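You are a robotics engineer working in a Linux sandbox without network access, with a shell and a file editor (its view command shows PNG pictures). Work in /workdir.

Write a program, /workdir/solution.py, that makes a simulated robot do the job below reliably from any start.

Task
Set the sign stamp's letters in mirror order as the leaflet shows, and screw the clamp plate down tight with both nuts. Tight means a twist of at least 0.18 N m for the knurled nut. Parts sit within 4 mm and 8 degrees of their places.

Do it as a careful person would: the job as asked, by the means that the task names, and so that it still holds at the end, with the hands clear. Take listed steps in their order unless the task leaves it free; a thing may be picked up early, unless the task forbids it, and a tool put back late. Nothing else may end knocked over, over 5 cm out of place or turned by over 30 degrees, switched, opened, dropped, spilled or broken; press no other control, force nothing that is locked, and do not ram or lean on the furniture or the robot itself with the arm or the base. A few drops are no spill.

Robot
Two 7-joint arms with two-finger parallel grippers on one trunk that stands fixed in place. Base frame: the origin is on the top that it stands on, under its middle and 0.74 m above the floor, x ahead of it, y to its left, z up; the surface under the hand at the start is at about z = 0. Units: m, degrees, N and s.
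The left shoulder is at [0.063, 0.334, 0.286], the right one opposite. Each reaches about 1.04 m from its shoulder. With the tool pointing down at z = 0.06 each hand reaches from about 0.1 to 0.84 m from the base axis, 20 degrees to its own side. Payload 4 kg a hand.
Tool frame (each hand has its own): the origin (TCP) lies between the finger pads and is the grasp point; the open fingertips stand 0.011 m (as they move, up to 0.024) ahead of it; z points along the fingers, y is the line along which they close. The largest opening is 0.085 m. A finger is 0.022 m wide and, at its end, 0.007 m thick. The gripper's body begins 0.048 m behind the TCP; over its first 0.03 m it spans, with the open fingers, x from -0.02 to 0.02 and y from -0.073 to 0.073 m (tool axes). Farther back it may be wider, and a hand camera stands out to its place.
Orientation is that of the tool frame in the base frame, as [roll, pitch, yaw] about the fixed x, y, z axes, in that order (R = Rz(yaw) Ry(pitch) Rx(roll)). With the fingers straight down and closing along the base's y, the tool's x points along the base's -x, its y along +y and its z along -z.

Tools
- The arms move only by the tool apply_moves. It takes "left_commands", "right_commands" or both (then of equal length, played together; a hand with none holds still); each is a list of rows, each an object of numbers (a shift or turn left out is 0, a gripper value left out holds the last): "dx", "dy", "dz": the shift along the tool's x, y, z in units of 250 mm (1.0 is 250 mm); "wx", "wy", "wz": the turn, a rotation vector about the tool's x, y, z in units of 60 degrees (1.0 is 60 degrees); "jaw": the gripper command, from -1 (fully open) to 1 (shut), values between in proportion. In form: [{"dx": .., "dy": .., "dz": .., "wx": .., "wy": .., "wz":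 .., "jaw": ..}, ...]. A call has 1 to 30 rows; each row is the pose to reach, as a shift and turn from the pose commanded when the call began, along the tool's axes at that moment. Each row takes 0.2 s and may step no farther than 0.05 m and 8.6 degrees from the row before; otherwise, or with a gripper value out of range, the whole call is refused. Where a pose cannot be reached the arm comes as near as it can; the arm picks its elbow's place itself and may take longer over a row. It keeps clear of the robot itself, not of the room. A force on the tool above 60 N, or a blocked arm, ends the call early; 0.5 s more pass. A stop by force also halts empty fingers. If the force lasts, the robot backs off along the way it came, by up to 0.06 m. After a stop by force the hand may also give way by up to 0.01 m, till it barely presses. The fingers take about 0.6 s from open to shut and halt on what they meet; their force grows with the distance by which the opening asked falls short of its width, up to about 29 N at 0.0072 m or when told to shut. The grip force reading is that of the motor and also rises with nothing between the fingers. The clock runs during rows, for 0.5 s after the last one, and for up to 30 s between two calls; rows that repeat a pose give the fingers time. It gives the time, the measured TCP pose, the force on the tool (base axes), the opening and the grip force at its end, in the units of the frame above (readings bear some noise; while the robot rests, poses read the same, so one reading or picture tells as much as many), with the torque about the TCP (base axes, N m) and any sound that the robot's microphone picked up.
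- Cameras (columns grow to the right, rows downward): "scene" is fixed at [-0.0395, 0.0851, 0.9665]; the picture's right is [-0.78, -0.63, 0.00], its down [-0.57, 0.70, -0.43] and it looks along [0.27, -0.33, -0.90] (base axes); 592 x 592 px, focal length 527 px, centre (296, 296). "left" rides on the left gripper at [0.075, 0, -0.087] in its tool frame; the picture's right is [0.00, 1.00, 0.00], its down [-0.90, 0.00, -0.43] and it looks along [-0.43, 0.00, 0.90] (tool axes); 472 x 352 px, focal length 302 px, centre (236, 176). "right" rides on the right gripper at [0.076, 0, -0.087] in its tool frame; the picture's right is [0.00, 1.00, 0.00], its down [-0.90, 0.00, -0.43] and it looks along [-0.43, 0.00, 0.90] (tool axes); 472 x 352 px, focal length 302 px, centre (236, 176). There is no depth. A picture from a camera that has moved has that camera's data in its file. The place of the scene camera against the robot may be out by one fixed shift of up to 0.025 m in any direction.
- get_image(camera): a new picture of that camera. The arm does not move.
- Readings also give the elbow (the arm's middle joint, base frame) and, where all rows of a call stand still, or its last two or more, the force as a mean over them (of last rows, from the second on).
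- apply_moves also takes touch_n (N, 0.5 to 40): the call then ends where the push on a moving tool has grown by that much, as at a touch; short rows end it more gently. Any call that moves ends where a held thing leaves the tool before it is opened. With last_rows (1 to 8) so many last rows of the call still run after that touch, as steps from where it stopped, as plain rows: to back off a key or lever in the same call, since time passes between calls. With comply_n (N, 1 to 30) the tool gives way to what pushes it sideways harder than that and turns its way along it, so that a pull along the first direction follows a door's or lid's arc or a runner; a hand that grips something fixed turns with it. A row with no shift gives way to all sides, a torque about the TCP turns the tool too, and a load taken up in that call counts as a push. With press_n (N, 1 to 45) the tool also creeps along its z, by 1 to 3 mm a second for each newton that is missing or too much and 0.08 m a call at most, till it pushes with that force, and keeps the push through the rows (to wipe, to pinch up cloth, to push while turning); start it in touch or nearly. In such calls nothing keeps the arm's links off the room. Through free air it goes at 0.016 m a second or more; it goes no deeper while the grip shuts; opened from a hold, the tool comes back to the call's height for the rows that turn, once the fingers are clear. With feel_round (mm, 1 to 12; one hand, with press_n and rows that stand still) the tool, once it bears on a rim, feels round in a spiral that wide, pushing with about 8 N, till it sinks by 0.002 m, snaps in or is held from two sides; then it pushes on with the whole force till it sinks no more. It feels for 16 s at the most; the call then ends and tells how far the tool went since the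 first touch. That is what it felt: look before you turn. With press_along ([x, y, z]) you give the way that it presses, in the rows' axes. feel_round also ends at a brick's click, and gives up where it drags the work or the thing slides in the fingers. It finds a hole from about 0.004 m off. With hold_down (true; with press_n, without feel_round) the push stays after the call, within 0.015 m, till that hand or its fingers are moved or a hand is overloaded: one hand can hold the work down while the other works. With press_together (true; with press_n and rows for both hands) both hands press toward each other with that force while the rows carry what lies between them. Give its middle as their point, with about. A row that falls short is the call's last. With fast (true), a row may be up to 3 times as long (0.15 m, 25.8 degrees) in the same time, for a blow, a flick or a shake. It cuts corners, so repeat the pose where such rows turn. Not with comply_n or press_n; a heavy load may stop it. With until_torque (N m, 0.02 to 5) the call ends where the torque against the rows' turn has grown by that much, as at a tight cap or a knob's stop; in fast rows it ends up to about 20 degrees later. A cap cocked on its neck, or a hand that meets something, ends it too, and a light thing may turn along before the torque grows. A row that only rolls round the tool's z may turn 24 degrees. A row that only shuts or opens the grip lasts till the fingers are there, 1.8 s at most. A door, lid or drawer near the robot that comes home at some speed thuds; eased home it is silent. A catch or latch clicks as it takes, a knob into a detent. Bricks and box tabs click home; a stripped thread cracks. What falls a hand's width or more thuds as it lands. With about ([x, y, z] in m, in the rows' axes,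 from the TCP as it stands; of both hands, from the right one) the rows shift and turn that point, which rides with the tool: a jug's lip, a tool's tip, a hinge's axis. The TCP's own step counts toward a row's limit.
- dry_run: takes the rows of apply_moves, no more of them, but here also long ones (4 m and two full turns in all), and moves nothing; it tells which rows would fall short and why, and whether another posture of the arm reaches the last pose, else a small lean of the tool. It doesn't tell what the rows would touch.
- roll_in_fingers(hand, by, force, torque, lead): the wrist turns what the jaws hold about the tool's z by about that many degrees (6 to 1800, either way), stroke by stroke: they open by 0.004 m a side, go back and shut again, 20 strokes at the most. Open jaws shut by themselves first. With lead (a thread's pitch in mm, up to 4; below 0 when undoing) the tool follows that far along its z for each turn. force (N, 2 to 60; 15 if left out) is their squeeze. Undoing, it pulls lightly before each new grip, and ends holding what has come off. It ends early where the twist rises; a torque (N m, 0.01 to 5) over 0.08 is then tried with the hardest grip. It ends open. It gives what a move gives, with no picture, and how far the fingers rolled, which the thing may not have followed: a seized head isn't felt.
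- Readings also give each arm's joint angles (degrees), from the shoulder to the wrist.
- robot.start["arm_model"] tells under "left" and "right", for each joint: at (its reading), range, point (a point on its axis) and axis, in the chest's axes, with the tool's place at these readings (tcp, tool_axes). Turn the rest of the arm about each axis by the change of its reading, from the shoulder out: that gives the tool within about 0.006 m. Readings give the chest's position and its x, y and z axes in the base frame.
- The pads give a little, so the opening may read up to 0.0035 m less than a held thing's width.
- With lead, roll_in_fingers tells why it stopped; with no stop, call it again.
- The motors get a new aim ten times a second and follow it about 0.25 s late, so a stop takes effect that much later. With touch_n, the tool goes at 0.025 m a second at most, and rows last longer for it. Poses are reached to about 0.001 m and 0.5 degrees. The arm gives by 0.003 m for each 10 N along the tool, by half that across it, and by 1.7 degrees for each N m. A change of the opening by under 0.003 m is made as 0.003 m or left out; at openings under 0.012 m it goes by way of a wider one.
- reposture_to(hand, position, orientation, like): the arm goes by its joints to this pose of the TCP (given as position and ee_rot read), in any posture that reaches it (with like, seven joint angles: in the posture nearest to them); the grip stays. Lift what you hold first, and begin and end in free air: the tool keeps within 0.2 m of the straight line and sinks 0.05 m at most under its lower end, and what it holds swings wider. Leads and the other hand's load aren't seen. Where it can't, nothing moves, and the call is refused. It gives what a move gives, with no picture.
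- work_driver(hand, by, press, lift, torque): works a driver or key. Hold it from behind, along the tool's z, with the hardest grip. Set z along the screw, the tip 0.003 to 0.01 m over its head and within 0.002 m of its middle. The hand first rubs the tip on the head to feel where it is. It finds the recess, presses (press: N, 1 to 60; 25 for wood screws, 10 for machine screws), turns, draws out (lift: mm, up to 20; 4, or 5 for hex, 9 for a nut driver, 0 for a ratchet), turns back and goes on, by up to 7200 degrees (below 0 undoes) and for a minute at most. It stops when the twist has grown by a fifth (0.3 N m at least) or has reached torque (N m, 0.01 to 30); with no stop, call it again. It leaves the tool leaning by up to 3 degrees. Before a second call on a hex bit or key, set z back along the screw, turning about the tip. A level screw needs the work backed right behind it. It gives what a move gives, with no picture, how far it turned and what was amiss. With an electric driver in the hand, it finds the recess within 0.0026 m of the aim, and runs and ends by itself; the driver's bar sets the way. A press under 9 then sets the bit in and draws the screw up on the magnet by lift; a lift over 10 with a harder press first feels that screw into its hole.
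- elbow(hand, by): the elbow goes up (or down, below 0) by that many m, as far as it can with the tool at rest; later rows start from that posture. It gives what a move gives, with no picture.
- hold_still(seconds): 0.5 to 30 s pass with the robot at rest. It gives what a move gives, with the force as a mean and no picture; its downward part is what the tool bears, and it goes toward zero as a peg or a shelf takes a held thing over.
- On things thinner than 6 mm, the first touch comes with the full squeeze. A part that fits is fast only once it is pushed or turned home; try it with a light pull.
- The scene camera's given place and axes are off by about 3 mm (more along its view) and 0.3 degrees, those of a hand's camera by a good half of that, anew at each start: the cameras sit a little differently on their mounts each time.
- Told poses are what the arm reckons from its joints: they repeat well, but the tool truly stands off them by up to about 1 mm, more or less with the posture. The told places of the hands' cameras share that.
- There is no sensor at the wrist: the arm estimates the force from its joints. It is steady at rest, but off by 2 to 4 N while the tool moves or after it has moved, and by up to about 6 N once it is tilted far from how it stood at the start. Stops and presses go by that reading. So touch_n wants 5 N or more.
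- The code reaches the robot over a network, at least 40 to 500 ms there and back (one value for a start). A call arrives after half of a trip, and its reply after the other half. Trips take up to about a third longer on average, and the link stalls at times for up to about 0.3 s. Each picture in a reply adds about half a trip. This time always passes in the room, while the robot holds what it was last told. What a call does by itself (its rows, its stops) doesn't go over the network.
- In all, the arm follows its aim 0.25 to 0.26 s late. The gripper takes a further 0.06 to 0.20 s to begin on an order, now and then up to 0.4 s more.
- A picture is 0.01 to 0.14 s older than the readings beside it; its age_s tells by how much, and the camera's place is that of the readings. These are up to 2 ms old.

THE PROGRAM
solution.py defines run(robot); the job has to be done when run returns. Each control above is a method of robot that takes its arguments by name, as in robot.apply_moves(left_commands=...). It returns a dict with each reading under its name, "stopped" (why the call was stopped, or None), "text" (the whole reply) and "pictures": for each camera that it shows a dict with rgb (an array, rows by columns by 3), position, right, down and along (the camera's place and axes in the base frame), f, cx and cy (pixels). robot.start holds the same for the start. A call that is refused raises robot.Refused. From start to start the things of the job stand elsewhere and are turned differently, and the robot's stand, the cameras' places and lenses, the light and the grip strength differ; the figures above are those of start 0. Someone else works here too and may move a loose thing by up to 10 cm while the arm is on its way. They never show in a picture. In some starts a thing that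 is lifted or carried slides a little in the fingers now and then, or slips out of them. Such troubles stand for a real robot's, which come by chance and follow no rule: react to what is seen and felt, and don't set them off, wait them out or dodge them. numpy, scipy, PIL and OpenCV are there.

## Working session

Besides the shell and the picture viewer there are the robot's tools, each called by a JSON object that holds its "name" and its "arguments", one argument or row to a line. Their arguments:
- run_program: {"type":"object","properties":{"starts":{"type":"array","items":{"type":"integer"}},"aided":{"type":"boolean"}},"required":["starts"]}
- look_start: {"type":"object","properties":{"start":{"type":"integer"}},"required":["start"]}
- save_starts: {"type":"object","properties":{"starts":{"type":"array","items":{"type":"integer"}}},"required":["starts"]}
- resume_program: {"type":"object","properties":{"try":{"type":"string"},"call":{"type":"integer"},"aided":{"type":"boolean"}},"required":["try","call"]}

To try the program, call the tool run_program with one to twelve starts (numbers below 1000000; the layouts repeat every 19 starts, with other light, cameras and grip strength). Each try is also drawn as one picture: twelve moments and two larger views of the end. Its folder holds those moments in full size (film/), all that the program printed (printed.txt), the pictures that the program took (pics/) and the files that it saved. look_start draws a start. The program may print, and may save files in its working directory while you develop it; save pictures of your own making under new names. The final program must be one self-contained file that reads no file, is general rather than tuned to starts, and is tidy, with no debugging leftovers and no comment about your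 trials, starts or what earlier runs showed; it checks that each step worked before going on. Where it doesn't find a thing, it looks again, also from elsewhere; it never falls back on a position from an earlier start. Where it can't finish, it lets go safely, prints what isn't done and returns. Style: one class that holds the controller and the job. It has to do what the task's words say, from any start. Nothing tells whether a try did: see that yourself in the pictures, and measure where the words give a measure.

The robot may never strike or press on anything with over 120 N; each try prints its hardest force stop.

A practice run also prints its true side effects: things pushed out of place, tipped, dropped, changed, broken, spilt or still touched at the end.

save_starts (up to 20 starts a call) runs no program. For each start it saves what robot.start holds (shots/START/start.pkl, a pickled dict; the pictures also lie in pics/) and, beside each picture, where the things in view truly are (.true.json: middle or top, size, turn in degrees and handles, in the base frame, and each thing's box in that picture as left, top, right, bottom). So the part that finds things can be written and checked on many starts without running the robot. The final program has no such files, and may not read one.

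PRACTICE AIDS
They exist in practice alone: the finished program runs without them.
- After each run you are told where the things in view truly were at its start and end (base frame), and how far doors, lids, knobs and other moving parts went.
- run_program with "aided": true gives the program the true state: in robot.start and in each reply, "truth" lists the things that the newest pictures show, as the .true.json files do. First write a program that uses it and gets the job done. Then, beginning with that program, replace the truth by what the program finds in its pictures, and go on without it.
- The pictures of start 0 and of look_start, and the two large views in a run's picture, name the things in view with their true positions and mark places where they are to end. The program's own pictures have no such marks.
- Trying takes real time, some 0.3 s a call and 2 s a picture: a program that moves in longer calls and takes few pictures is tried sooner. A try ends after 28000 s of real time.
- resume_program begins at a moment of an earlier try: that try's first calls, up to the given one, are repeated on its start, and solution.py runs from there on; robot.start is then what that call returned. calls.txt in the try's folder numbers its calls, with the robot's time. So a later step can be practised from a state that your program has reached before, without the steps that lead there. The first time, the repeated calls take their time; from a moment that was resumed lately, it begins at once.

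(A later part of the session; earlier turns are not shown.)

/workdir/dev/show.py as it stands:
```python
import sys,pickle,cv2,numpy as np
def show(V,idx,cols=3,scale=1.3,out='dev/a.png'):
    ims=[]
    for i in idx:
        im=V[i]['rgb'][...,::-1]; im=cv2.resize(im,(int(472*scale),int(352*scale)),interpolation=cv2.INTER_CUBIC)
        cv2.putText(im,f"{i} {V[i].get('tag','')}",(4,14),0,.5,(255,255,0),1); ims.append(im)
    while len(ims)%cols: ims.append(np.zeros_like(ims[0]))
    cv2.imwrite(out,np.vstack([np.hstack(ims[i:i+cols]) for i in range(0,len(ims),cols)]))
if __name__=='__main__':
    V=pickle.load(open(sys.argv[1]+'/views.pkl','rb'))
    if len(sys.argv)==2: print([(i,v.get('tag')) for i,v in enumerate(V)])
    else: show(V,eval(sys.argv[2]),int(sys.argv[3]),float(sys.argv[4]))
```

View /workdir/dev/a.png

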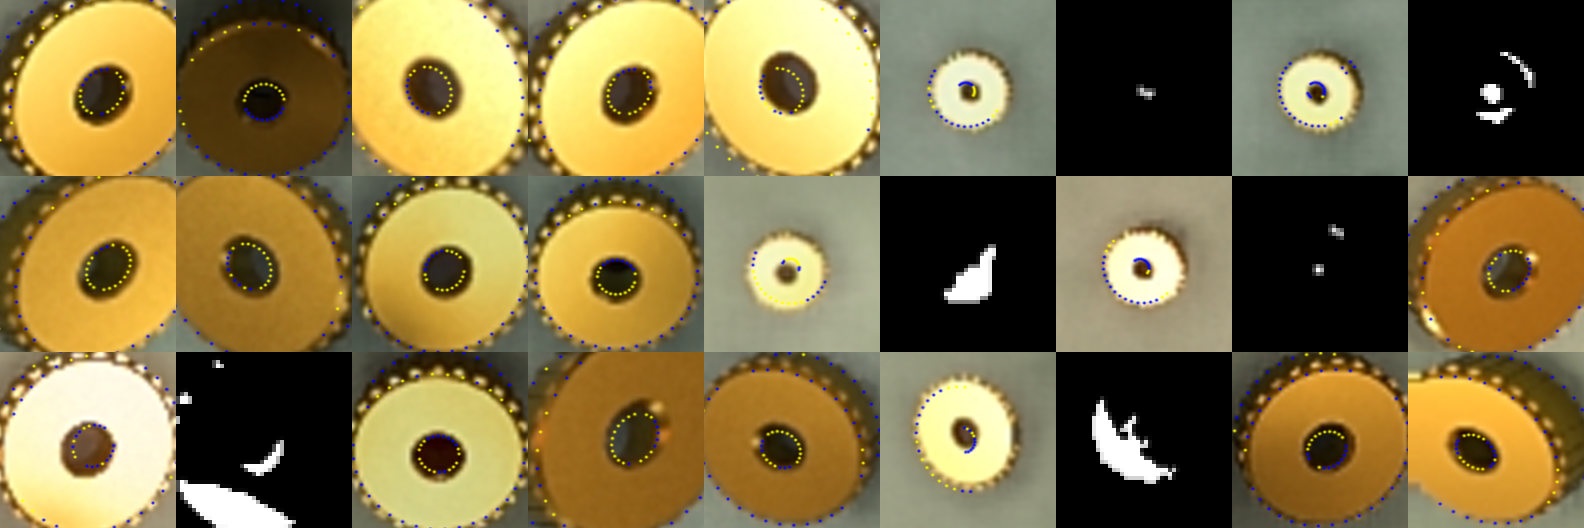

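```bash
cd /workdir && ls runs/009_start0 runs/011_start0 runs/006_start0 && for r in 007 008 009 010 011; do echo == $r; cut -c1-260 runs/${r}_start0/printed.txt | tail -22; done; cut -c1-200 runs/009_start0/calls.txt | tail -14; python dev/show.py runs/006_start0 "[3,9,24,26,28,31]" 3 1.1
```

```text
runs/006_start0:
calls.txt
film
film.png
pics
printed.txt
solution.py
views.pkl

runs/009_start0:
calls.txt
film
film.png
pics
printed.txt
solution.py
views.pkl

runs/011_start0:
calls.txt
film
film.png
pics
printed.txt
solution.py
== 007
left_gripper_width: 0.0853
left_finger_force: 0.0
left_joint angles: [-38.0, 1.9, 5.0, 96.7, -0.2, 81.4, 132.9]
left_elbow: [0.0681, 0.343, 0.7059]
right_position: [0.3142, -0.0204, 0.0599]
right_ee_rot: [179.4, 0.3, -162.3]
right_force: [0.8, 0.6, 1.6]
right_mean force: [0.84, 0.78, 1.58]
right_moment: [-0.07, 0.17, 0.15]
right_gripper_width: 0.0372
right_finger_force: 0.1
right_joint angles: [81.2, 40.0, 45.4, 116.0, -43.9, 42.0, -170.3]
right_elbow: [0.1089, -0.0601, 0.6049]
chest position: [-0.0001, -0.0001, 0.2858]
chest axes: [[1.0, 0.0, 0.0], [0.0, 1.0, 0.0], [0.0, 0.0, 1.0]]
fingers rolled: 790.0
strokes: 5
roll 80 right t 272.9 p [0.3128, -0.0208, 0.0612] err [-1.6  0.2 -1.4] [  1.8   0.4 159.6] j [67.0, 34.4, 24.2, 115.9, -26.4, 34.1, -96.2] w 0.0 23.4 F [-0.5, 1.4, 0.3] [-0.15, -0.03, 0.2] the grip shut on nothing {'fingers rolled': 665.0, 'strokes': 5}
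roll 3 right t 275.1 p [0.3128, -0.0208, 0.0612] err [-1.6  0.2 -1.4] [  1.8   0.4 159.6] j [67.0, 34.4, 24.2, 115.9, -26.4, 34.1, -96.3] w 0.0 23.7 F [-0.4, 1.2, 0.1] [-0.14, 0.0, 0.17] the jaws are shut, and hold nothing {'fingers rolled': 0.0, 'strokes': 0}
roll 3 right t 277.4 p [0.3128, -0.0208, 0.0612] err [-1.6  0.2 -1.4] [  1.8   0.4 159.6] j [67.0, 34.4, 24.2, 115.9, -26.4, 34.1, -96.3] w 0.0 23.2 F [-0.3, 1.4, 0.2] [-0.19, -0.03, 0.2] the jaws are shut, and hold nothing {'fingers rolled': 0.0, 'strokes': 0
roll 3 right t 279.6 p [0.3128, -0.0208, 0.0612] err [-1.6  0.2 -1.4] [  1.8   0.4 159.6] j [67.0, 34.4, 24.2, 115.9, -26.4, 34.1, -96.3] w 0.0 23.7 F [-0.4, 1.2, 0.2] [-0.15, -0.04, 0.19] the jaws are shut, and hold nothing {'fingers rolled': 0.0, 'strokes': 
 right t 281.0 p [0.3127, -0.021, 0.1119] err [-0.1 -0.2  0.7] [ 0. -0. -0.] j [70.3, 28.5, 28.4, 113.5, -21.5, 42.1, -100.5] w 0.0 23.3 F [-0.9, 1.0, -0.1] [-0.07, -0.1, 0.13] None {}
== 008
roll 240 right t 164.5 p [0.3143, -0.0206, 0.0576] err [ 0.5 -0.3  2.1] [  -0.1    0.  -177.4] j [36.0, 36.2, -20.1, 113.6, 20.8, 33.8, 75.3] w 0.0239 28.8 F [0.1, 2.2, 0.7] [-0.21, -0.08, 0.3] stopped in row 5 (right hand): the torque grew by the amount asked
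roll 2 right t 165.5 p [0.3143, -0.0206, 0.0576] err [0. 0. 0.] [-0.   0.  -0.1] j [36.3, 36.0, -19.6, 113.7, 20.3, 33.6, 73.8] w 0.0239 28.8 F [0.2, 1.4, 0.7] [-0.15, -0.05, 0.3] None {}
roll 2 right t 166.3 p [0.3142, -0.0207, 0.0575] err [-0.1 -0.1 -0.1] [-0.   0.   0.1] j [36.7, 35.9, -19.0, 113.7, 19.8, 33.5, 72.2] w 0.0239 28.6 F [0.2, 1.1, 0.7] [-0.22, 0.01, 0.33] None {}
roll 2 right t 167.1 p [0.3142, -0.0207, 0.0575] err [-0.1 -0.1 -0.1] [-0.   0.  -0.1] j [37.0, 35.9, -18.6, 113.7, 19.3, 33.4, 70.8] w 0.0239 28.8 F [0.0, 1.0, 0.9] [-0.22, 0.05, 0.34] None {}
roll 2 right t 167.9 p [0.3142, -0.0207, 0.0575] err [-0.1 -0.1 -0.1] [-0.   0.   0.1] j [37.4, 35.8, -18.0, 113.8, 18.7, 33.3, 69.2] w 0.0239 28.8 F [-0.3, 1.2, 1.2] [-0.2, 0.01, 0.33] None {}
roll 2 right t 168.7 p [0.3142, -0.0207, 0.0575] err [-0.1 -0.1 -0.1] [-0.1  0.  -0.1] j [37.8, 35.7, -17.5, 113.8, 18.2, 33.2, 67.9] w 0.0239 28.8 F [0.1, 0.9, 0.7] [-0.2, 0.15, 0.32] None {}
roll 2 right t 169.5 p [0.3142, -0.0207, 0.0575] err [-0.1 -0.1 -0.1] [-0.1  0.  -0. ] j [38.1, 35.6, -17.0, 113.8, 17.6, 33.1, 66.3] w 0.0239 28.3 F [-0.4, 1.3, 0.9] [-0.14, 0.1, 0.34] None {}
roll 2 right t 170.3 p [0.3142, -0.0207, 0.0575] err [-0.1 -0.1 -0.1] [-0.1  0.  -0.2] j [38.4, 35.5, -16.5, 113.8, 17.1, 33.0, 65.0] w 0.0239 28.8 F [-1.1, 1.9, 0.9] [-0.14, 0.09, 0.35] None {}
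roll 2 right t 171.2 p [0.3141, -0.0208, 0.0575] err [-0.2 -0.2 -0.1] [-0.1  0.   0.2] j [38.9, 35.4, -15.9, 113.9, 16.5, 32.8, 63.2] w 0.0239 28.7 F [-0.9, 1.4, 0.6] [-0.07, 0.01, 0.26] None {}
jaw 0.0360 right t 172.6 p [0.3142, -0.0207, 0.0574] err [-0.1 -0.1 -0.2] [-0.1  0.   0.2] j [38.9, 35.4, -15.9, 113.9, 16.5, 32.8, 63.2] w 0.0364 0.1 F [-0.9, 1.5, 0.6] [-0.08, 0.01, 0.25] None {}
jaw 0.0000 right t 173.9 p [0.3141, -0.0208, 0.0574] err [-0.2 -0.2 -0.2] [-0.1  0.   0.1] j [38.9, 35.4, -15.9, 113.9, 16.5, 32.8, 63.2] w 0.0239 28.8 F [-0.9, 1.2, 0.8] [-0.06, 0.05, 0.26] None {}
roll 1 right t 174.7 p [0.3141, -0.0208, 0.0574] err [-0.2 -0.2 -0.2] [-0.1  0.  -0. ] j [39.0, 35.4, -15.7, 113.9, 16.3, 32.8, 62.6] w 0.0239 28.9 F [-0.6, 1.5, 0.5] [-0.09, 0.08, 0.32] None {}
roll 1 right t 175.6 p [0.3141, -0.0208, 0.0574] err [-0.2 -0.2 -0.2] [-0.1  0.  -0.1] j [39.2, 35.3, -15.4, 113.9, 16.0, 32.7, 61.9] w 0.0239 28.7 F [-0.9, 1.5, 0.4] [-0.06, 0.08, 0.35] None {}
roll 1 right t 176.4 p [0.3141, -0.0208, 0.0574] err [-0.2 -0.2 -0.2] [-0.1  0.  -0.1] j [39.4, 35.3, -15.2, 113.9, 15.7, 32.7, 61.2] w 0.0239 29.2 F [-0.7, 1.7, 0.0] [-0.12, 0.15, 0.32] None {}
roll 1 right t 177.2 p [0.3141, -0.0208, 0.0574] err [-0.2 -0.2 -0.2] [-0.1  0.1 -0.1] j [39.6, 35.3, -14.9, 113.9, 15.5, 32.7, 60.5] w 0.0239 28.5 F [-0.9, 2.0, 0.1] [-0.09, 0.07, 0.39] None {}
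roll 1 right t 178.0 p [0.3141, -0.0208, 0.0574] err [-0.2 -0.2 -0.2] [-0.1  0.1 -0.2] j [39.7, 35.2, -14.7, 114.0, 15.2, 32.6, 59.8] w 0.0239 29.1 F [-1.4, 2.0, 0.2] [-0.06, -0.03, 0.37] None {}
roll 1 right t 178.8 p [0.3141, -0.0208, 0.0574] err [-0.2 -0.2 -0.2] [-0.1  0.1 -0.2] j [39.9, 35.2, -14.4, 114.0, 14.9, 32.6, 59.0] w 0.0239 29.0 F [-1.2, 2.2, 0.2] [-0.18, -0.06, 0.32] None {}
roll 1 right t 179.6 p [0.3141, -0.0208, 0.0574] err [-0.2 -0.2 -0.2] [-0.1  0.1 -0.2] j [40.1, 35.2, -14.2, 114.0, 14.6, 32.5, 58.3] w 0.0239 28.7 F [-0.7, 1.7, 0.1] [-0.12, -0.03, 0.35] None {}
roll 1 right t 180.4 p [0.3141, -0.0208, 0.0574] err [-0.2 -0.2 -0.2] [-0.1  0.1 -0.2] j [40.3, 35.1, -13.9, 114.0, 14.4, 32.5, 57.6] w 0.0239 29.1 F [-0.7, 1.7, 0.3] [-0.18, -0.06, 0.31] None {}
jaw 0.0360 right t 181.6 p [0.3141, -0.0208, 0.0574] err [-0.2 -0.2 -0.2] [-0.1  0.1  0.3] j [40.4, 35.1, -13.8, 114.0, 14.2, 32.4, 57.2] w 0.0364 0.0 F [-0.7, 1.7, 0.0] [-0.2, -0.06, 0.3] None {}
rif right t 188.9 p [0.3135, -0.0207, 0.0571] err [-0.8 -0.1 -0.5] [ 0.1  0.3 90. ] j [53.5, 33.9, 4.8, 114.7, -6.0, 31.5, -13.0] w 0.0372 0.1 F [-0.1, 1.3, 0.9] [-0.07, 0.08, 0.25] None {'fingers rolled': 90.0, 'strokes': 2}
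 right t 190.1 p [0.3135, -0.0205, 0.107] err [ 0.   0.2 -0.1] [-0.   0.1 -0.1] j [54.1, 27.9, 5.5, 112.3, -4.8, 39.9, -14.1] w 0.0372 0.0 F [0.1, 0.8, -0.1] [-0.09, 0.15, 0.13] None {}
== 009
roll 1 right t 336.1 p [0.3138, -0.0213, 0.0517] err [-0.2  0.4  0. ] [ 0.  -0.1 -0.4] j [54.2, 34.3, 5.5, 115.6, -6.9, 29.6, -68.1] w 0.0244 28.4 F [-0.1, 1.2, 1.2] [-0.33, 0.22, 0.06] None {}
roll 1 right t 336.9 p [0.3136, -0.0211, 0.0517] err [-0.4  0.6  0. ] [ 0.  -0.1 -0. ] j [54.4, 34.3, 5.9, 115.6, -7.3, 29.7, -69.1] w 0.0244 28.5 F [-0.1, 1.3, 0.5] [-0.24, 0.25, 0.07] None {}
roll 1 right t 337.8 p [0.3137, -0.0212, 0.0517] err [-0.3  0.5  0. ] [ 0.  -0.2 -0.4] j [54.4, 34.3, 6.0, 115.6, -7.5, 29.7, -69.4] w 0.0244 29.0 F [-1.5, 2.9, 0.4] [-0.29, 0.16, 0.13] None {}
roll 1 right t 338.6 p [0.3138, -0.0213, 0.0517] err [-0.2  0.4  0. ] [ 0.  -0.1 -0.4] j [54.6, 34.3, 6.2, 115.6, -7.8, 29.7, -70.0] w 0.0239 28.7 F [-0.3, 2.0, 0.5] [-0.36, 0.13, 0.15] None {}
roll 1 right t 339.4 p [0.3139, -0.0213, 0.0517] err [-0.1  0.4  0. ] [ 0.  -0.1 -0.6] j [54.8, 34.4, 6.5, 115.6, -8.1, 29.7, -70.6] w 0.0239 28.9 F [0.2, 1.5, 0.8] [-0.36, 0.16, 0.26] None {}
roll 1 right t 340.2 p [0.314, -0.0213, 0.0517] err [0.  0.4 0. ] [ 0.  -0.1 -0.6] j [55.0, 34.4, 6.8, 115.6, -8.4, 29.8, -71.4] w 0.0239 28.8 F [0.3, 1.3, 1.0] [-0.36, 0.14, 0.34] None {}
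roll 1 right t 341.0 p [0.3139, -0.0213, 0.0517] err [-0.1  0.4  0. ] [-0.1 -0.1 -0.8] j [55.2, 34.4, 7.1, 115.6, -8.6, 29.9, -72.0] w 0.0239 28.9 F [0.0, 1.0, 1.2] [-0.38, 0.06, 0.4] None {}
roll 1 right t 341.8 p [0.3138, -0.0212, 0.0517] err [-0.2  0.5  0. ] [-0.1 -0.  -1. ] j [55.5, 34.4, 7.3, 115.6, -8.8, 29.9, -72.7] w 0.0244 28.8 F [0.0, 0.9, 0.9] [-0.37, 0.07, 0.51] None {}
roll 1 right t 342.6 p [0.3137, -0.0211, 0.0517] err [-0.3  0.6  0. ] [-0.1  0.  -1.1] j [55.8, 34.4, 7.7, 115.5, -9.1, 30.0, -73.3] w 0.0244 28.9 F [-0.2, 0.9, 1.7] [-0.43, 0.15, 0.58] None {}
roll 1 right t 343.4 p [0.3138, -0.0212, 0.0517] err [-0.2  0.5  0. ] [-0.1 -0.1 -1.1] j [55.8, 34.4, 7.8, 115.5, -9.4, 30.0, -73.9] w 0.0244 28.8 F [-0.8, 2.3, 0.5] [-0.43, 0.04, 0.56] None {}
roll 1 right t 344.2 p [0.3138, -0.0212, 0.0517] err [-0.2  0.5  0. ] [-0.2 -0.1 -1.1] j [56.1, 34.4, 8.2, 115.5, -9.7, 30.0, -74.7] w 0.0248 29.2 F [-0.8, 1.7, 0.8] [-0.4, 0.01, 0.57] None {}
roll 1 right t 345.1 p [0.3138, -0.0212, 0.0517] err [-0.2  0.5  0. ] [-0.2  0.1 -1.2] j [56.3, 34.4, 8.5, 115.5, -10.0, 30.1, -75.4] w 0.0248 28.3 F [-0.7, 1.4, 0.6] [-0.25, -0.06, 0.52] None {}
roll 1 right t 345.9 p [0.3138, -0.0212, 0.0517] err [-0.2  0.5  0. ] [-0.2 -0.  -1. ] j [56.5, 34.5, 8.8, 115.5, -10.3, 30.1, -76.2] w 0.0248 28.8 F [-0.6, 1.2, 0.6] [-0.27, -0.04, 0.47] None {}
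roll 1 right t 346.7 p [0.3137, -0.0211, 0.0517] err [-0.3  0.6  0. ] [-0.2 -0.  -1. ] j [56.8, 34.5, 9.0, 115.5, -10.6, 30.1, -76.9] w 0.0252 28.7 F [-0.8, 1.6, 0.8] [-0.32, -0.04, 0.46] None {}
roll 1 right t 347.5 p [0.3139, -0.0213, 0.0517] err [-0.1  0.4  0. ] [-0.2 -0.1 -1. ] j [56.8, 34.5, 9.2, 115.6, -11.0, 30.2, -77.4] w 0.0252 28.5 F [-2.1, 3.1, 0.7] [-0.23, -0.03, 0.42] None {}
roll 1 right t 348.4 p [0.314, -0.0214, 0.0517] err [0.  0.3 0. ] [-0.2 -0.1 -1. ] j [56.9, 34.5, 9.5, 115.6, -11.3, 30.2, -78.1] w 0.0252 28.9 F [-0.1, 1.4, 1.6] [-0.35, 0.1, 0.45] None {}
roll 8 right t 349.2 p [0.3139, -0.0213, 0.0516] err [-0.1  0.4 -0.1] [-0.   0.  -0.7] j [58.7, 34.6, 11.9, 115.7, -13.8, 30.3, -84.1] w 0.026 28.5 F [-0.3, 1.4, 0.9] [-0.11, 0.08, 0.28] None {}
roll 8 right t 350.0 p [0.3138, -0.0212, 0.0516] err [-0.2  0.5 -0.1] [ 0.   0.  -0.4] j [60.4, 34.7, 14.2, 115.9, -16.4, 30.6, -90.0] w 0.026 28.9 F [-0.1, 1.9, 1.1] [-0.25, 0.14, 0.23] None {}
roll 8 right t 350.8 p [0.314, -0.0214, 0.0517] err [0.  0.3 0. ] [ 0.1  0.  -0. ] j [62.0, 34.8, 16.5, 116.0, -18.9, 30.8, -95.9] w 0.0252 29.0 F [-0.7, 2.3, 0.6] [-0.26, 0.14, 0.05] None {}
roll 8 right t 351.6 p [0.314, -0.0216, 0.0517] err [0.  0.1 0. ] [ 0.1 -0.   0.1] j [63.6, 35.0, 18.8, 116.1, -21.3, 31.2, -101.7] w 0.0244 28.3 F [0.0, 1.9, 1.1] [-0.3, 0.23, -0.12] None {}
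jaw 0.0360 right t 352.7 p [0.314, -0.0217, 0.0516] err [ 0.   0.  -0.1] [ 0.1 -0.  -0.4] j [63.5, 35.0, 18.6, 116.1, -21.2, 31.2, -101.3] w 0.0364 0.0 F [0.3, 1.7, 1.0] [-0.34, 0.23, 0.02] None {}
 right t 353.7 p [0.3138, -0.0208, 0.1017] err [-0.2  0.9 -0. ] [ 0.2 -0.  -0.4] j [66.6, 29.0, 22.4, 113.9, -17.4, 39.4, -104.7] w 0.0364 0.0 F [0.9, 1.0, 0.3] [-0.25, 0.08, 0.1] None {}
== 010
Traceback (most recent call last):
KeyError: 'run'
== 011
dt 0.9 maxdq 5 [  68.   23.    0.  117.    0.   39. -158.] [-1.9 -0.   2.6 -0.  -1.2 -0.1  5.3] [ 0.2 -0.1  0.2] [ 0.3 -0.  -0.1] None
mast x=.2-.006i yaw 90 z 0.12 {'right hand would fall short': "row 21, 22, 23, 24, 25, 26, 27, 28, 29, 30 (row 21: the arm would meet the robot's body; short by 0.005 m and 0.0 degrees; no clear posture reaches the last pose from here)"}
dt 14.4 maxdq 265 [ 68.  23.   0. 117.   0.  39. 112.] [-5.1 -0.  -1.2 -0.   0.7 -0.2  3.4] [-0.3 -0.4  0.1] [-0.2 -0.   0.1] None
mast x=.2-.006i yaw 0 z 0.04 {'right hand would fall short': "row 17, 18, 19, 20, 21, 22, 23, 24, 25, 26, 27, 28, 29, 30 (row 17: the arm would meet the robot's body; short by 0.008 m and 0.0 degrees; no clear posture reaches the last pose from here)"}
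dt 1.0 maxdq 5 [ 68.  23.   0. 117.   0.  39. 112.] [-5.1 -0.  -1.2 -0.   0.7 -0.2  3.4] [-0.3 -0.4  0.1] [-0.2 -0.   0.1] None
mast x=.2-.006i yaw 0 z 0.12 {'right hand would fall short': "row 20, 21, 22, 23, 24, 25, 26, 27, 28, 29, 30 (row 20: the arm would meet the robot's body; short by 0.005 m and 0.0 degrees; no clear posture reaches the last pose from here; it does with the tool
dt 5.4 maxdq 93 [ 68.  23.   0. 117.   0.  39.  22.] [-5.1  0.2 -1.2 -0.3  0.5  0.3  3.8] [-0.2 -0.2 -0.1] [ 0.2 -0.1 -0.1] None
mast x=.2-.006i yaw -90 z 0.04 {'right hand would fall short': "row 16, 17, 18, 19, 20, 21, 22, 23, 24, 25, 26, 27, 28, 29, 30 (row 16: the arm would meet the robot's body; short by 0.007 m and 0.0 degrees; no clear posture reaches the last pose from here)"}
dt 0.9 maxdq 5 [ 68.  23.   0. 117.   0.  39.  22.] [-5.1  0.2 -1.2 -0.3  0.5  0.3  3.8] [-0.2 -0.1 -0.1] [ 0.2 -0.1 -0.1] None
mast x=.2-.006i yaw -90 z 0.12 {'right hand would fall short': "row 21, 22, 23, 24, 25, 26, 27, 28, 29, 30 (row 21: the arm would meet the robot's body; short by 0.005 m and 0.0 degrees; no clear posture reaches the last pose from here)"}
dt 6.7 maxdq 119 [ 93.  37.   0.  91.   0.  52. -93.] [-2.6  0.1  0.6 -0.4 -0.4  0.4  3.4] [-0.2  0.   0.1] [-0.2  0.  -0. ] None
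base y=.17+.004i yaw 180 {'right hand would fall short': "row 10, 11, 12, 13, 14, 15, 16, 17, 18, 19, 20, 21, 22, 23, 24, 25, 26, 27, 28, 29, 30 (row 10: the arm would meet the robot's body; short by 0.007 m and 0.0 degrees; no clear posture reaches the last p
mast y=.17-.005i yaw 180 {'right hand would fall short': "row 20, 21, 22, 23, 24, 25, 26, 27, 28, 29, 30 (row 20: the arm would meet the robot's body; short by 0.003 m and 0.0 degrees; no clear posture reaches the last pose from here; it does with the tool tur
mast x=0 y=.17-.005i yaw 180 {'right hand would fall short': "row 13, 14, 15, 16, 17, 18, 19, 20, 21, 22, 23, 24, 25, 26, 27, 28, 29, 30 (row 13: the arm would meet the robot's body; short by 0.006 m and 0.0 degrees; no clear posture reaches the last pose from
dt 10.0 maxdq 177 [93. 37.  0. 91.  0. 52. 87.] [-5.4  0.2 -3.7 -0.3  2.8  0.1  0.6] [-0.1 -0.1  0.1] [0.  0.  0.2] None
base y=.17+.004i yaw 0 {'right hand would fall short': "row 10, 11, 12, 13, 14, 15, 16, 17, 18, 19, 20, 21, 22, 23, 24, 25, 26, 27, 28, 29, 30 (row 10: the arm would meet the robot's body; short by 0.006 m and 0.0 degrees; no clear posture reaches the last pos
mast y=.17-.005i yaw 0 {'right hand would fall short': "row 20, 21, 22, 23, 24, 25, 26, 27, 28, 29, 30 (row 20: the arm would meet the robot's body; short by 0.003 m and 0.0 degrees; no clear posture reaches the last pose from here; it does with the tool turne
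mast x=0 y=.17-.005i yaw 0 {'right hand would fall short': "row 13, 14, 15, 16, 17, 18, 19, 20, 21, 22, 23, 24, 25, 26, 27, 28, 29, 30 (row 13: the arm would meet the robot's body; short by 0.006 m and 0.0 degrees; no clear posture reaches the last pose from h
dt 5.7 maxdq 91 [93. 37.  0. 91.  0. 52. -3.] [-3.5  0.  -0.4 -0.1 -0.1 -0.1  3.5] [0.3 0.2 0.3] [ 0.3  0.1 -0.2] None
base y=.17+.004i yaw -90 {'right hand would fall short': "row 4, 5, 6, 7, 8, 9, 10, 11, 12, 13, 14, 15, 16, 17, 18, 19, 20, 21, 22, 23, 24, 25, 26, 27, 28, 29, 30 (row 4: the arm would meet the robot's body; short by 0.005 m and 0.0 degrees; no clear posture r
mast y=.17-.005i yaw -90 {'right hand would fall short': "row 22, 23, 24, 25, 26, 27, 28, 29, 30 (row 22: the arm would meet the robot's body; short by 0.004 m and 0.0 degrees; no clear posture reaches the last pose from here)"}
mast x=0 y=.17-.005i yaw -90 {'right hand would fall short': "row 20, 21, 22, 23, 24, 25, 26, 27, 28, 29, 30 (row 20: the arm would meet the robot's body; short by 0.003 m and 0.0 degrees; no clear posture reaches the last pose from here)"}
189 343.4 s apply_moves
190 344.2 s apply_moves
191 345.1 s apply_moves
192 345.9 s apply_moves
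193 346.7 s apply_moves
194 347.5 s apply_moves
195 348.4 s apply_moves
196 349.2 s apply_moves
197 350.0 s apply_moves
198 350.8 s apply_moves
199 351.6 s apply_moves
200 352.7 s apply_moves
201 353.7 s apply_moves
202 353.8 s get_image
```

View /workdir/dev/a.png

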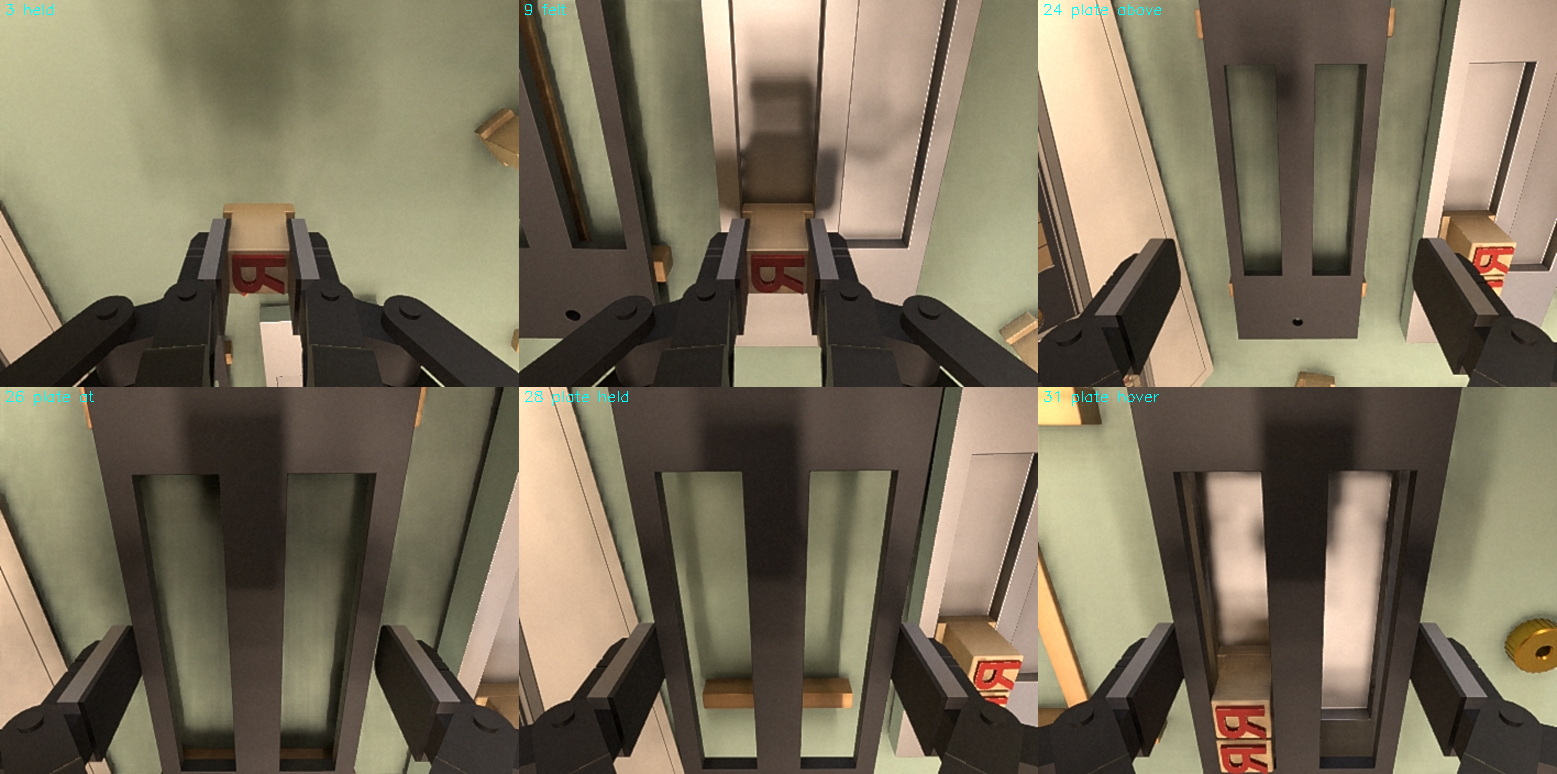

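```bash
cd /workdir && tail -32 runs/009_start0/solution.py | cut -c1-240; grep -v "roll [18] " runs/009_start0/printed.txt | cut -c1-75,100-330 | head -14; echo; grep -n -i -E "feel|felt" runs/006_start0/solution.py runs/006_start0/printed.txt | cut -c1-420
```

```text
        dy=min((dy,dy-360,dy+360),key=lambda d:abs(j+daz-d))
        rv=Rot.from_matrix(A[:3,:3].T@rot('z',-dy)@B[:3,:3]).as_rotvec()
        n=int(max(np.linalg.norm(B[:3,3]-A[:3,3])/step,(abs(dy)+np.degrees(np.linalg.norm(rv)))/8))+1
        return [pose(A[:3,3]+(B[:3,3]-A[:3,3])*u,rot('z',dy*u)@A[:3,:3]@Rot.from_rotvec(rv*u).as_matrix()) for u in np.arange(1,n+1)/n]
    def go(s,h,B,step=0.04,**o): return s.play(h,s.path(h,s.aim[h],B,step),**o)
    def jaw(s,h,w,n=1): s.play(h,[s.aim[h]]*n,jaw=float(np.clip(1-2*w/0.085,-1,1)),tag='jaw %.4f'%w)
    def pic(s,h,tag=''):
        r=s.r.get_image(camera=h); p=dict(r['pictures'][h]); p.update(tag=tag,hand=h,truth=r.get('truth'),state={k:v for k,v in s.st.items() if k not in('pictures','truth')},aim=s.aim.get(h)); s.pics.append(p); return p
    def look(s,h,pt,dist,yaw,tilt=0,tag=''):
        R=down(yaw,tilt); s.go(h,pose(np.array(pt)-R@AL*dist-R@CAM,R),tag=tag); return s.pic(h,tag)
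    def save(s): pickle.dump(s.pics,open('views.pkl','wb'))
def run(robot):
    x=X(robot)
    try: main(x)
    finally: x.save()
def sh(x=0,y=0,z=0): return pose((x,y,z))
def main(x):
    h='right'
    def roll(a,dz=0,step=20,**o):
        n=int(np.ceil(abs(a)/step)); A=x.aim[h]
        return x.play(h,[A@pose((0,0,dz*u),rot('z',a*u)) for u in np.arange(1,n+1)/n],tag='roll %d'%a,**o)
    x.go(h,pose((.3135,-.0203,.0555),down(x.yaw(x.aim[h]))))
    for k in range(5):
        x.st=x.r.roll_in_fingers(hand=h,by=1440,lead=1.0,torque=0.25,force=15); x.rep(h,'rif'); x.pic(h,'rolled')
        if x.st['stopped'] or len([k for k in x.st if not k.startswith(('left','right','chest'))])>7: break
    print(x.st['text'][-300:])
    x.aim[h]=x.pose(h)
    roll(-60); roll(10); x.jaw(h,0.0)
    for k in range(16): roll(1.)
    for k in range(4): roll(8.)
    x.jaw(h,0.036)
    x.go(h,sh(z=.05)@x.aim[h]); x.pic(h,'after')
 right t 189.9 p [0.313, -0.0198, 0.0554] err [-0.5  0.5 -0.1] [-0. -0. -0.4.6, -5.7, 31.5, -13.8] w 0.0372 0.1 F [0.0, 1.1, 1.2] [-0.01, 0.07, 0.24] None {}
rif right t 253.3 p [0.3139, -0.021, 0.0529] err [ 0.4 -0.7 -2.6] [  -0.7  2.7, 50.1, 116.7, -49.6, 43.7, -171.6] w 0.0372 0.0 F [0.0, 0.7, 0.5] [-0.21, -0.03, 0.01] None {'fingers rolled': 920.0, 'strokes': 6}
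rif right t 331.8 p [0.314, -0.0217, 0.0517] err [ 0.5 -1.4 -3.8] [  0.9   , 25.0, 116.2, -27.7, 32.8, -97.4] w 0.0364 0.1 F [0.1, 0.8, 1.2] [-0.15, 0.23, 0.23] the twist at the wrist rose to the torque asked for {'fingers rolled': 850.0, 'strokes': 7}
ht_joint angles: [67.9, 35.9, 25.0, 116.2, -27.7, 32.8, -97.4]
right_elbow: [0.159, -0.102, 0.6249]
chest position: [-0.0001, -0.0001, 0.2858]
chest axes: [[1.0, 0.0, 0.0], [0.0, 1.0, 0.0], [0.0, 0.0, 1.0]]
fingers rolled: 850.0
strokes: 7
stopped: the twist at the wrist rose to the torque asked for
roll -60 right t 333.3 p [0.3141, -0.0219, 0.0518] err [ 0.1 -0.2  0.1] [-04.4, 2.3, 115.5, -3.3, 29.6, -60.1] w 0.0364 0.0 F [0.7, 1.5, 0.3] [-0.18, 0.11, 0.23] None {}
roll 10 right t 334.1 p [0.3136, -0.0214, 0.0519] err [-0.4  0.3  0.2] [ 0..3, 5.3, 115.6, -6.6, 29.6, -67.5] w 0.0364 0.0 F [0.3, 1.4, 0.4] [-0.37, 0.26, 0.12] None {}
jaw 0.0000 right t 335.3 p [0.3139, -0.0213, 0.0517] err [-0.1  0.4  0. ] [ 34.3, 5.3, 115.6, -6.6, 29.6, -67.6] w 0.0248 28.6 F [0.5, 1.8, 0.4] [-0.29, 0.26, -0.02] None {}
jaw 0.0360 right t 352.7 p [0.314, -0.0217, 0.0516] err [ 0.   0.  -0.1] [ 35.0, 18.6, 116.1, -21.2, 31.2, -101.3] w 0.0364 0.0 F [0.3, 1.7, 1.0] [-0.34, 0.23, 0.02] None {}

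runs/006_start0/solution.py:71:    def feel(T,d,n,step):
runs/006_start0/solution.py:73:            x.play(h,[T@sh(*(np.array(d)*k*step))]*3,tag='feel %s %.1f'%(d,k*step*1e3))
runs/006_start0/solution.py:74:        x.pic(h,'felt')
runs/006_start0/solution.py:81:    feel(T,(0,1,0),5,.0005); line(T); feel(T,(0,-1,0),5,.0005); line(T)
runs/006_start0/solution.py:82:    T=T@sh(-.004); line(T); feel(T,(-1,0,0),7,.0005); line(T)
runs/006_start0/solution.py:83:    T=sh(z=.013)@bed@sh(.049,.021,0)@G; line(T); feel(T,(1,0,0),8,.0005);line(T)
runs/006_start0/solution.py:84:    T=sh(z=.014)@bed@sh(-.0505,.021,0)@G; line(T); feel(T,(0,0,1),8,.0005)
runs/006_start0/solution.py:92:    T=sh(z=.013)@bed@sh(-.029,.021,0)@G; line(T); feel(T,(-1,0,0),8,.0005)
runs/006_start0/printed.txt:11:feel (0, 1, 0) 0.5 right t 23.1 p [0.3321, -0.0779, 0.0538] err [ 0.3  0.  -0.2] [ 0.  -0.1  0. ] j [33.7, 33.1, -12.1, 119.7, 13.7, 28.4, -147.9] w 0.022 29.3 F [0.4, 0.5, -0.1] [-0.05, 0.07, 0.16] None {}
runs/006_start0/printed.txt:12:feel (0, 1, 0) 1.0 right t 24.3 p [0.3321, -0.0779, 0.0538] err [ 0.8  0.  -0.2] [ 0.  -0.1  0. ] j [33.7, 33.1, -12.1, 119.7, 13.7, 28.4, -147.9] w 0.022 28.6 F [0.6, 0.5, -0.1] [-0.04, 0.09, 0.16] None {}
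runs/006_start0/printed.txt:13:feel (0, 1, 0) 1.5 right t 25.5 p [0.3317, -0.0783, 0.0539] err [ 0.9 -0.4 -0.1] [0.2 0.  0. ] j [34.1, 33.0, -11.7, 119.9, 13.9, 28.1, -148.2] w 0.022 28.6 F [3.3, -0.3, -0.3] [-0.01, 0.0, 0.17] None {}
runs/006_start0/printed.txt:14:feel (0, 1, 0) 2.0 right t 26.7 p [0.3317, -0.0782, 0.0539] err [ 1.4 -0.3 -0.1] [0.2 0.  0. ] j [34.1, 33.0, -11.7, 119.9, 13.9, 28.1, -148.2] w 0.022 29.3 F [3.2, -0.2, -0.3] [-0.04, -0.02, 0.18] None {}
runs/006_start0/printed.txt:15:feel (0, 1, 0) 2.5 right t 27.9 p [0.3317, -0.0782, 0.0539] err [ 1.9 -0.3 -0.1] [0.2 0.  0. ] j [34.1, 33.0, -11.8, 119.9, 13.9, 28.1, -148.2] w 0.022 28.5 F [3.4, -0.1, -0.3] [-0.03, 0.0, 0.17] None {}
runs/006_start0/printed.txt:17:feel (0, -1, 0) 0.5 right t 30.1 p [0.3326, -0.0776, 0.0538] err [-0.2  0.4 -0.2] [ 0.  -0.1  0. ] j [33.8, 33.2, -12.0, 119.6, 13.7, 28.5, -147.8] w 0.022 28.8 F [0.5, 0.8, 0.0] [-0.06, 0.07, 0.14] None {}
runs/006_start0/printed.txt:18:feel (0, -1, 0) 1.0 right t 31.3 p [0.3327, -0.0783, 0.0535] err [-0.6 -0.3 -0.5] [-0.1 -0.1  0. ] j [33.5, 33.2, -12.1, 119.6, 13.6, 28.6, -147.6] w 0.022 28.7 F [-1.4, 1.3, 0.0] [0.0, 0.12, 0.14] None {}
runs/006_start0/printed.txt:19:feel (0, -1, 0) 1.5 right t 32.5 p [0.3328, -0.0783, 0.0535] err [-1.  -0.3 -0.5] [-0.3 -0.1  0. ] j [33.3, 33.3, -12.3, 119.4, 13.5, 28.7, -147.4] w 0.022 28.9 F [-3.2, 1.4, 0.6] [0.01, 0.18, 0.09] None {}
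runs/006_start0/printed.txt:20:feel (0, -1, 0) 2.0 right t 33.7 p [0.3328, -0.0784, 0.0535] err [-1.5 -0.4 -0.5] [-0.3 -0.1  0. ] j [33.3, 33.3, -12.3, 119.4, 13.5, 28.7, -147.4] w 0.022 28.7 F [-3.3, 1.3, 0.5] [0.02, 0.17, 0.11] None {}
runs/006_start0/printed.txt:21:feel (0, -1, 0) 2.5 right t 34.9 p [0.3329, -0.0783, 0.0534] err [-1.9 -0.3 -0.6] [-0.4  0.1  0.1] j [33.3, 33.4, -12.3, 119.2, 13.4, 29.0, -147.3] w 0.022 29.0 F [-4.3, 0.8, 1.0] [-0.03, 0.21, 0.13] None {}
runs/006_start0/printed.txt:24:feel (-1, 0, 0) 0.5 right t 37.9 p [0.3326, -0.074, 0.0537] err [ 0.2 -0.6 -0.3] [ 0.  -0.1  0. ] j [34.3, 33.4, -11.9, 119.1, 13.5, 28.7, -148.0] w 0.022 29.5 F [0.6, 0.9, -0.9] [-0.1, 0.05, 0.21] None {}
runs/006_start0/printed.txt:25:feel (-1, 0, 0) 1.0 right t 39.1 p [0.332, -0.0731, 0.0536] err [-0.4 -0.2 -0.4] [ 0.  -0.1  0. ] j [34.5, 33.4, -11.9, 119.1, 13.5, 28.7, -148.1] w 0.022 28.3 F [0.9, 1.0, -0.9] [-0.05, 0.1, 0.24] None {}
runs/006_start0/printed.txt:26:feel (-1, 0, 0) 1.5 right t 40.3 p [0.3329, -0.0722, 0.0534] err [ 0.5  0.2 -0.6] [ 0.  -0.1  0. ] j [34.5, 33.5, -11.9, 118.9, 13.4, 28.8, -148.1] w 0.022 29.0 F [0.7, 1.1, -0.6] [-0.03, 0.03, 0.21] None {}
runs/006_start0/printed.txt:27:feel (-1, 0, 0) 2.0 right t 41.5 p [0.3329, -0.0722, 0.0535] err [ 0.4 -0.3 -0.5] [ 0.  -0.1  0. ] j [34.5, 33.5, -11.9, 118.9, 13.4, 28.8, -148.1] w 0.022 29.2 F [0.6, 1.2, -0.5] [-0.07, 0.02, 0.2] None {}
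runs/006_start0/printed.txt:28:feel (-1, 0, 0) 2.5 right t 42.7 p [0.3323, -0.0721, 0.0534] err [-0.2 -0.7 -0.6] [-0.  -0.   0.1] j [34.7, 33.5, -11.8, 118.9, 13.5, 28.9, -148.3] w 0.022 29.0 F [1.1, 0.1, -0.7] [-0.11, 0.09, 0.23] None {}
runs/006_start0/printed.txt:29:feel (-1, 0, 0) 3.0 right t 43.9 p [0.3324, -0.072, 0.0534] err [-0.1 -1.1 -0.6] [-0.1  0.2  0.1] j [34.8, 33.5, -11.7, 118.7, 13.5, 29.1, -148.3] w 0.022 29.0 F [0.8, -1.4, 0.0] [-0.18, 0.06, 0.24] None {}
runs/006_start0/printed.txt:30:feel (-1, 0, 0) 3.5 right t 45.1 p [0.3323, -0.072, 0.0534] err [-0.2 -1.6 -0.6] [-0.1  0.2  0.1] j [34.8, 33.5, -11.7, 118.7, 13.5, 29.1, -148.3] w 0.022 29.0 F [1.0, -1.3, 0.2] [-0.18, 0.1, 0.23] None {}
runs/006_start0/printed.txt:33:feel (1, 0, 0) 0.5 right t 48.9 p [0.3295, -0.1724, 0.0537] err [ 0.3 -0.  -0.3] [ 0.  -0.1  0. ] j [21.5, 28.9, -11.1, 130.4, 14.4, 21.8, -136.6] w 0.022 28.8 F [-0.3, 1.7, 0.1] [-0.38, 0.0, 0.22] None {}
runs/006_start0/printed.txt:34:feel (1, 0, 0) 1.0 right t 50.1 p [0.3295, -0.1724, 0.0537] err [ 0.3  0.5 -0.3] [ 0.  -0.1  0. ] j [21.5, 28.9, -11.2, 130.4, 14.4, 21.8, -136.6] w 0.022 29.0 F [-0.1, 1.9, -0.1] [-0.39, 0.06, 0.23] None {}
runs/006_start0/printed.txt:35:feel (1, 0, 0) 1.5 right t 51.3 p [0.3293, -0.1737, 0.054] err [ 0.1 -0.3  0. ] [ 0.  -0.1  0. ] j [21.3, 28.8, -11.1, 130.5, 14.4, 21.7, -136.4] w 0.022 29.1 F [-0.8, 1.8, -0.1] [-0.4, -0.03, 0.23] None {}
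runs/006_start0/printed.txt:36:feel (1, 0, 0) 2.0 right t 52.5 p [0.3292, -0.1736, 0.054] err [0.  0.3 0. ] [ 0.  -0.1  0. ] j [21.3, 28.9, -11.1, 130.5, 14.4, 21.7, -136.4] w 0.022 28.5 F [-0.8, 1.9, -0.2] [-0.41, -0.03, 0.2] None {}
runs/006_start0/printed.txt:37:feel (1, 0, 0) 2.5 right t 53.7 p [0.3298, -0.1738, 0.054] err [0.7 0.6 0. ] [-0.1 -0.2  0. ] j [21.0, 28.9, -11.3, 130.5, 14.3, 21.7, -136.1] w 0.022 29.1 F [-1.6, 4.2, 0.0] [-0.32, -0.04, 0.24] None {}
runs/006_start0/printed.txt:38:feel (1, 0, 0) 3.0 right t 54.9 p [0.3298, -0.1739, 0.054] err [0.7 1.  0. ] [ 0.  -0.4  0. ] j [20.8, 28.8, -11.4, 130.6, 14.3, 21.5, -136.0] w 0.022 28.7 F [-1.5, 5.6, -0.2] [-0.29, -0.05, 0.23] None {}
runs/006_start0/printed.txt:39:feel (1, 0, 0) 3.5 right t 56.1 p [0.3298, -0.1739, 0.054] err [0.7 1.5 0. ] [ 0.  -0.4  0. ] j [20.8, 28.8, -11.4, 130.6, 14.3, 21.5, -136.0] w 0.022 28.7 F [-1.5, 5.5, -0.2] [-0.27, -0.02, 0.24] None {}
runs/006_start0/printed.txt:40:feel (1, 0, 0) 4.0 right t 57.4 p [0.3297, -0.174, 0.0541] err [0.6 1.9 0.1] [ 0.1 -0.5  0.1] j [20.7, 28.8, -11.4, 130.8, 14.3, 21.2, -136.0] w 0.022 29.2 F [-0.5, 6.5, -0.6] [-0.24, -0.09, 0.22] None {}
runs/006_start0/printed.txt:43:feel (0, 0, 1) 0.5 right t 61.1 p [0.3326, -0.0726, 0.0549] err [ 0.2 -0.2  0.4] [ 0.  -0.1  0. ] j [34.5, 33.3, -11.9, 118.9, 13.3, 29.0, -148.0] w 0.022 29.0 F [0.4, 1.0, 0.4] [-0.21, -0.06, 0.16] None {}
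runs/006_start0/printed.txt:44:feel (0, 0, 1) 1.0 right t 62.3 p [0.3326, -0.0724, 0.0537] err [ 0.2  0.  -0.3] [ 0.  -0.1  0. ] j [34.5, 33.4, -11.8, 118.9, 13.3, 28.8, -148.0] w 0.022 28.5 F [0.7, 1.2, 0.6] [-0.25, 0.0, 0.13] None {}
runs/006_start0/printed.txt:45:feel (0, 0, 1) 1.5 right t 63.5 p [0.3326, -0.0724, 0.0537] err [0.2 0.  0.2] [ 0.  -0.1  0. ] j [34.5, 33.4, -11.8, 118.9, 13.3, 28.8, -148.0] w 0.022 29.2 F [0.6, 1.1, 0.6] [-0.25, -0.01, 0.14] None {}
runs/006_start0/printed.txt:46:feel (0, 0, 1) 2.0 right t 64.7 p [0.3327, -0.0724, 0.0527] err [ 0.3  0.  -0.3] [ 0.  -0.1  0. ] j [34.6, 33.6, -11.7, 119.0, 13.4, 28.7, -148.1] w 0.022 29.0 F [0.5, 1.2, 0.7] [-0.25, -0.07, 0.15] None {}
runs/006_start0/printed.txt:47:feel (0, 0, 1) 2.5 right t 66.0 p [0.3327, -0.0724, 0.0528] err [0.3 0.  0.3] [ 0.  -0.1  0. ] j [34.6, 33.6, -11.7, 119.0, 13.4, 28.7, -148.1] w 0.022 29.0 F [0.7, 1.0, 0.8] [-0.24, -0.05, 0.15] None {}
runs/006_start0/printed.txt:48:feel (0, 0, 1) 3.0 right t 67.2 p [0.3327, -0.0723, 0.0519] err [ 0.3  0.1 -0.1] [ 0.  -0.1  0. ] j [34.7, 33.6, -11.6, 119.0, 13.4, 28.5, -148.1] w 0.022 29.4 F [0.8, 1.1, 2.0] [-0.25, -0.09, 0.1] None {}
runs/006_start0/printed.txt:49:feel (0, 0, 1) 3.5 right t 68.4 p [0.3327, -0.0723, 0.0519] err [0.3 0.1 0.4] [ 0.  -0.1  0. ] j [34.7, 33.6, -11.6, 119.0, 13.4, 28.5, -148.1] w 0.022 29.0 F [0.6, 1.1, 2.2] [-0.28, -0.11, 0.13] None {}
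runs/006_start0/printed.txt:50:feel (0, 0, 1) 4.0 right t 69.6 p [0.3327, -0.0723, 0.0519] err [0.3 0.1 0.9] [ 0.  -0.1  0. ] j [34.7, 33.7, -11.6, 119.0, 13.4, 28.5, -148.1] w 0.022 28.6 F [0.3, 0.9, 4.3] [-0.27, -0.08, 0.14] None {}
runs/006_start0/printed.txt:62:feel (-1, 0, 0) 0.5 right t 92.9 p [0.3315, -0.0939, 0.054] err [-0.3 -0.5  0. ] [-0.1  0.1  0.2] j [33.4, 32.1, -10.1, 121.6, 11.8, 27.2, -144.5] w 0.022 28.3 F [-0.6, 0.9, 0.7] [-0.23, -0.13, 0.24] None {}
runs/006_start0/printed.txt:63:feel (-1, 0, 0) 1.0 right t 94.1 p [0.3315, -0.0929, 0.0539] err [-0.3  0.  -0.1] [-0.   0.1  0.1] j [33.5, 32.2, -10.0, 121.6, 11.8, 27.2, -144.5] w 0.022 29.1 F [-0.5, 1.2, 0.7] [-0.25, -0.15, 0.21] None {}
runs/006_start0/printed.txt:64:feel (-1, 0, 0) 1.5 right t 95.3 p [0.3315, -0.093, 0.0539] err [-0.3 -0.6 -0.1] [-0.   0.1  0.1] j [33.5, 32.2, -10.0, 121.6, 11.8, 27.2, -144.5] w 0.022 29.2 F [-0.5, 1.2, 0.8] [-0.23, -0.12, 0.22] None {}
runs/006_start0/printed.txt:65:feel (-1, 0, 0) 2.0 right t 96.5 p [0.3316, -0.092, 0.0539] err [-0.2 -0.1 -0.1] [-0.   0.1  0.1] j [33.7, 32.2, -10.0, 121.5, 11.7, 27.3, -144.6] w 0.022 28.7 F [0.0, 1.4, 0.4] [-0.19, -0.02, 0.24] None {}
runs/006_start0/printed.txt:66:feel (-1, 0, 0) 2.5 right t 97.7 p [0.3316, -0.092, 0.0539] err [-0.2 -0.6 -0.1] [-0.   0.1  0.1] j [33.7, 32.2, -10.0, 121.4, 11.7, 27.3, -144.6] w 0.022 28.5 F [-0.2, 1.2, 0.6] [-0.21, -0.03, 0.24] None {}
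runs/006_start0/printed.txt:67:feel (-1, 0, 0) 3.0 right t 98.9 p [0.3315, -0.0915, 0.0538] err [-0.3 -0.6 -0.2] [0.1 0.1 0.1] j [34.0, 32.2, -9.8, 121.4, 11.8, 27.2, -144.8] w 0.022 28.7 F [1.8, 0.5, 0.5] [-0.23, -0.08, 0.3] None {}
runs/006_start0/printed.txt:68:feel (-1, 0, 0) 3.5 right t 100.1 p [0.3316, -0.0913, 0.0538] err [-0.3 -0.9 -0.2] [-0.   0.3  0.1] j [34.1, 32.3, -9.8, 121.2, 11.8, 27.6, -144.9] w 0.022 29.4 F [1.2, -1.3, 1.4] [-0.24, -0.02, 0.3] None {}
runs/006_start0/printed.txt:69:feel (-1, 0, 0) 4.0 right t 101.3 p [0.3316, -0.0913, 0.0538] err [-0.3 -1.4 -0.2] [-0.   0.3  0.1] j [34.1, 32.3, -9.8, 121.2, 11.8, 27.6, -144.9] w 0.022 28.9 F [1.1, -1.3, 1.2] [-0.26, -0.02, 0.28] None {}
```

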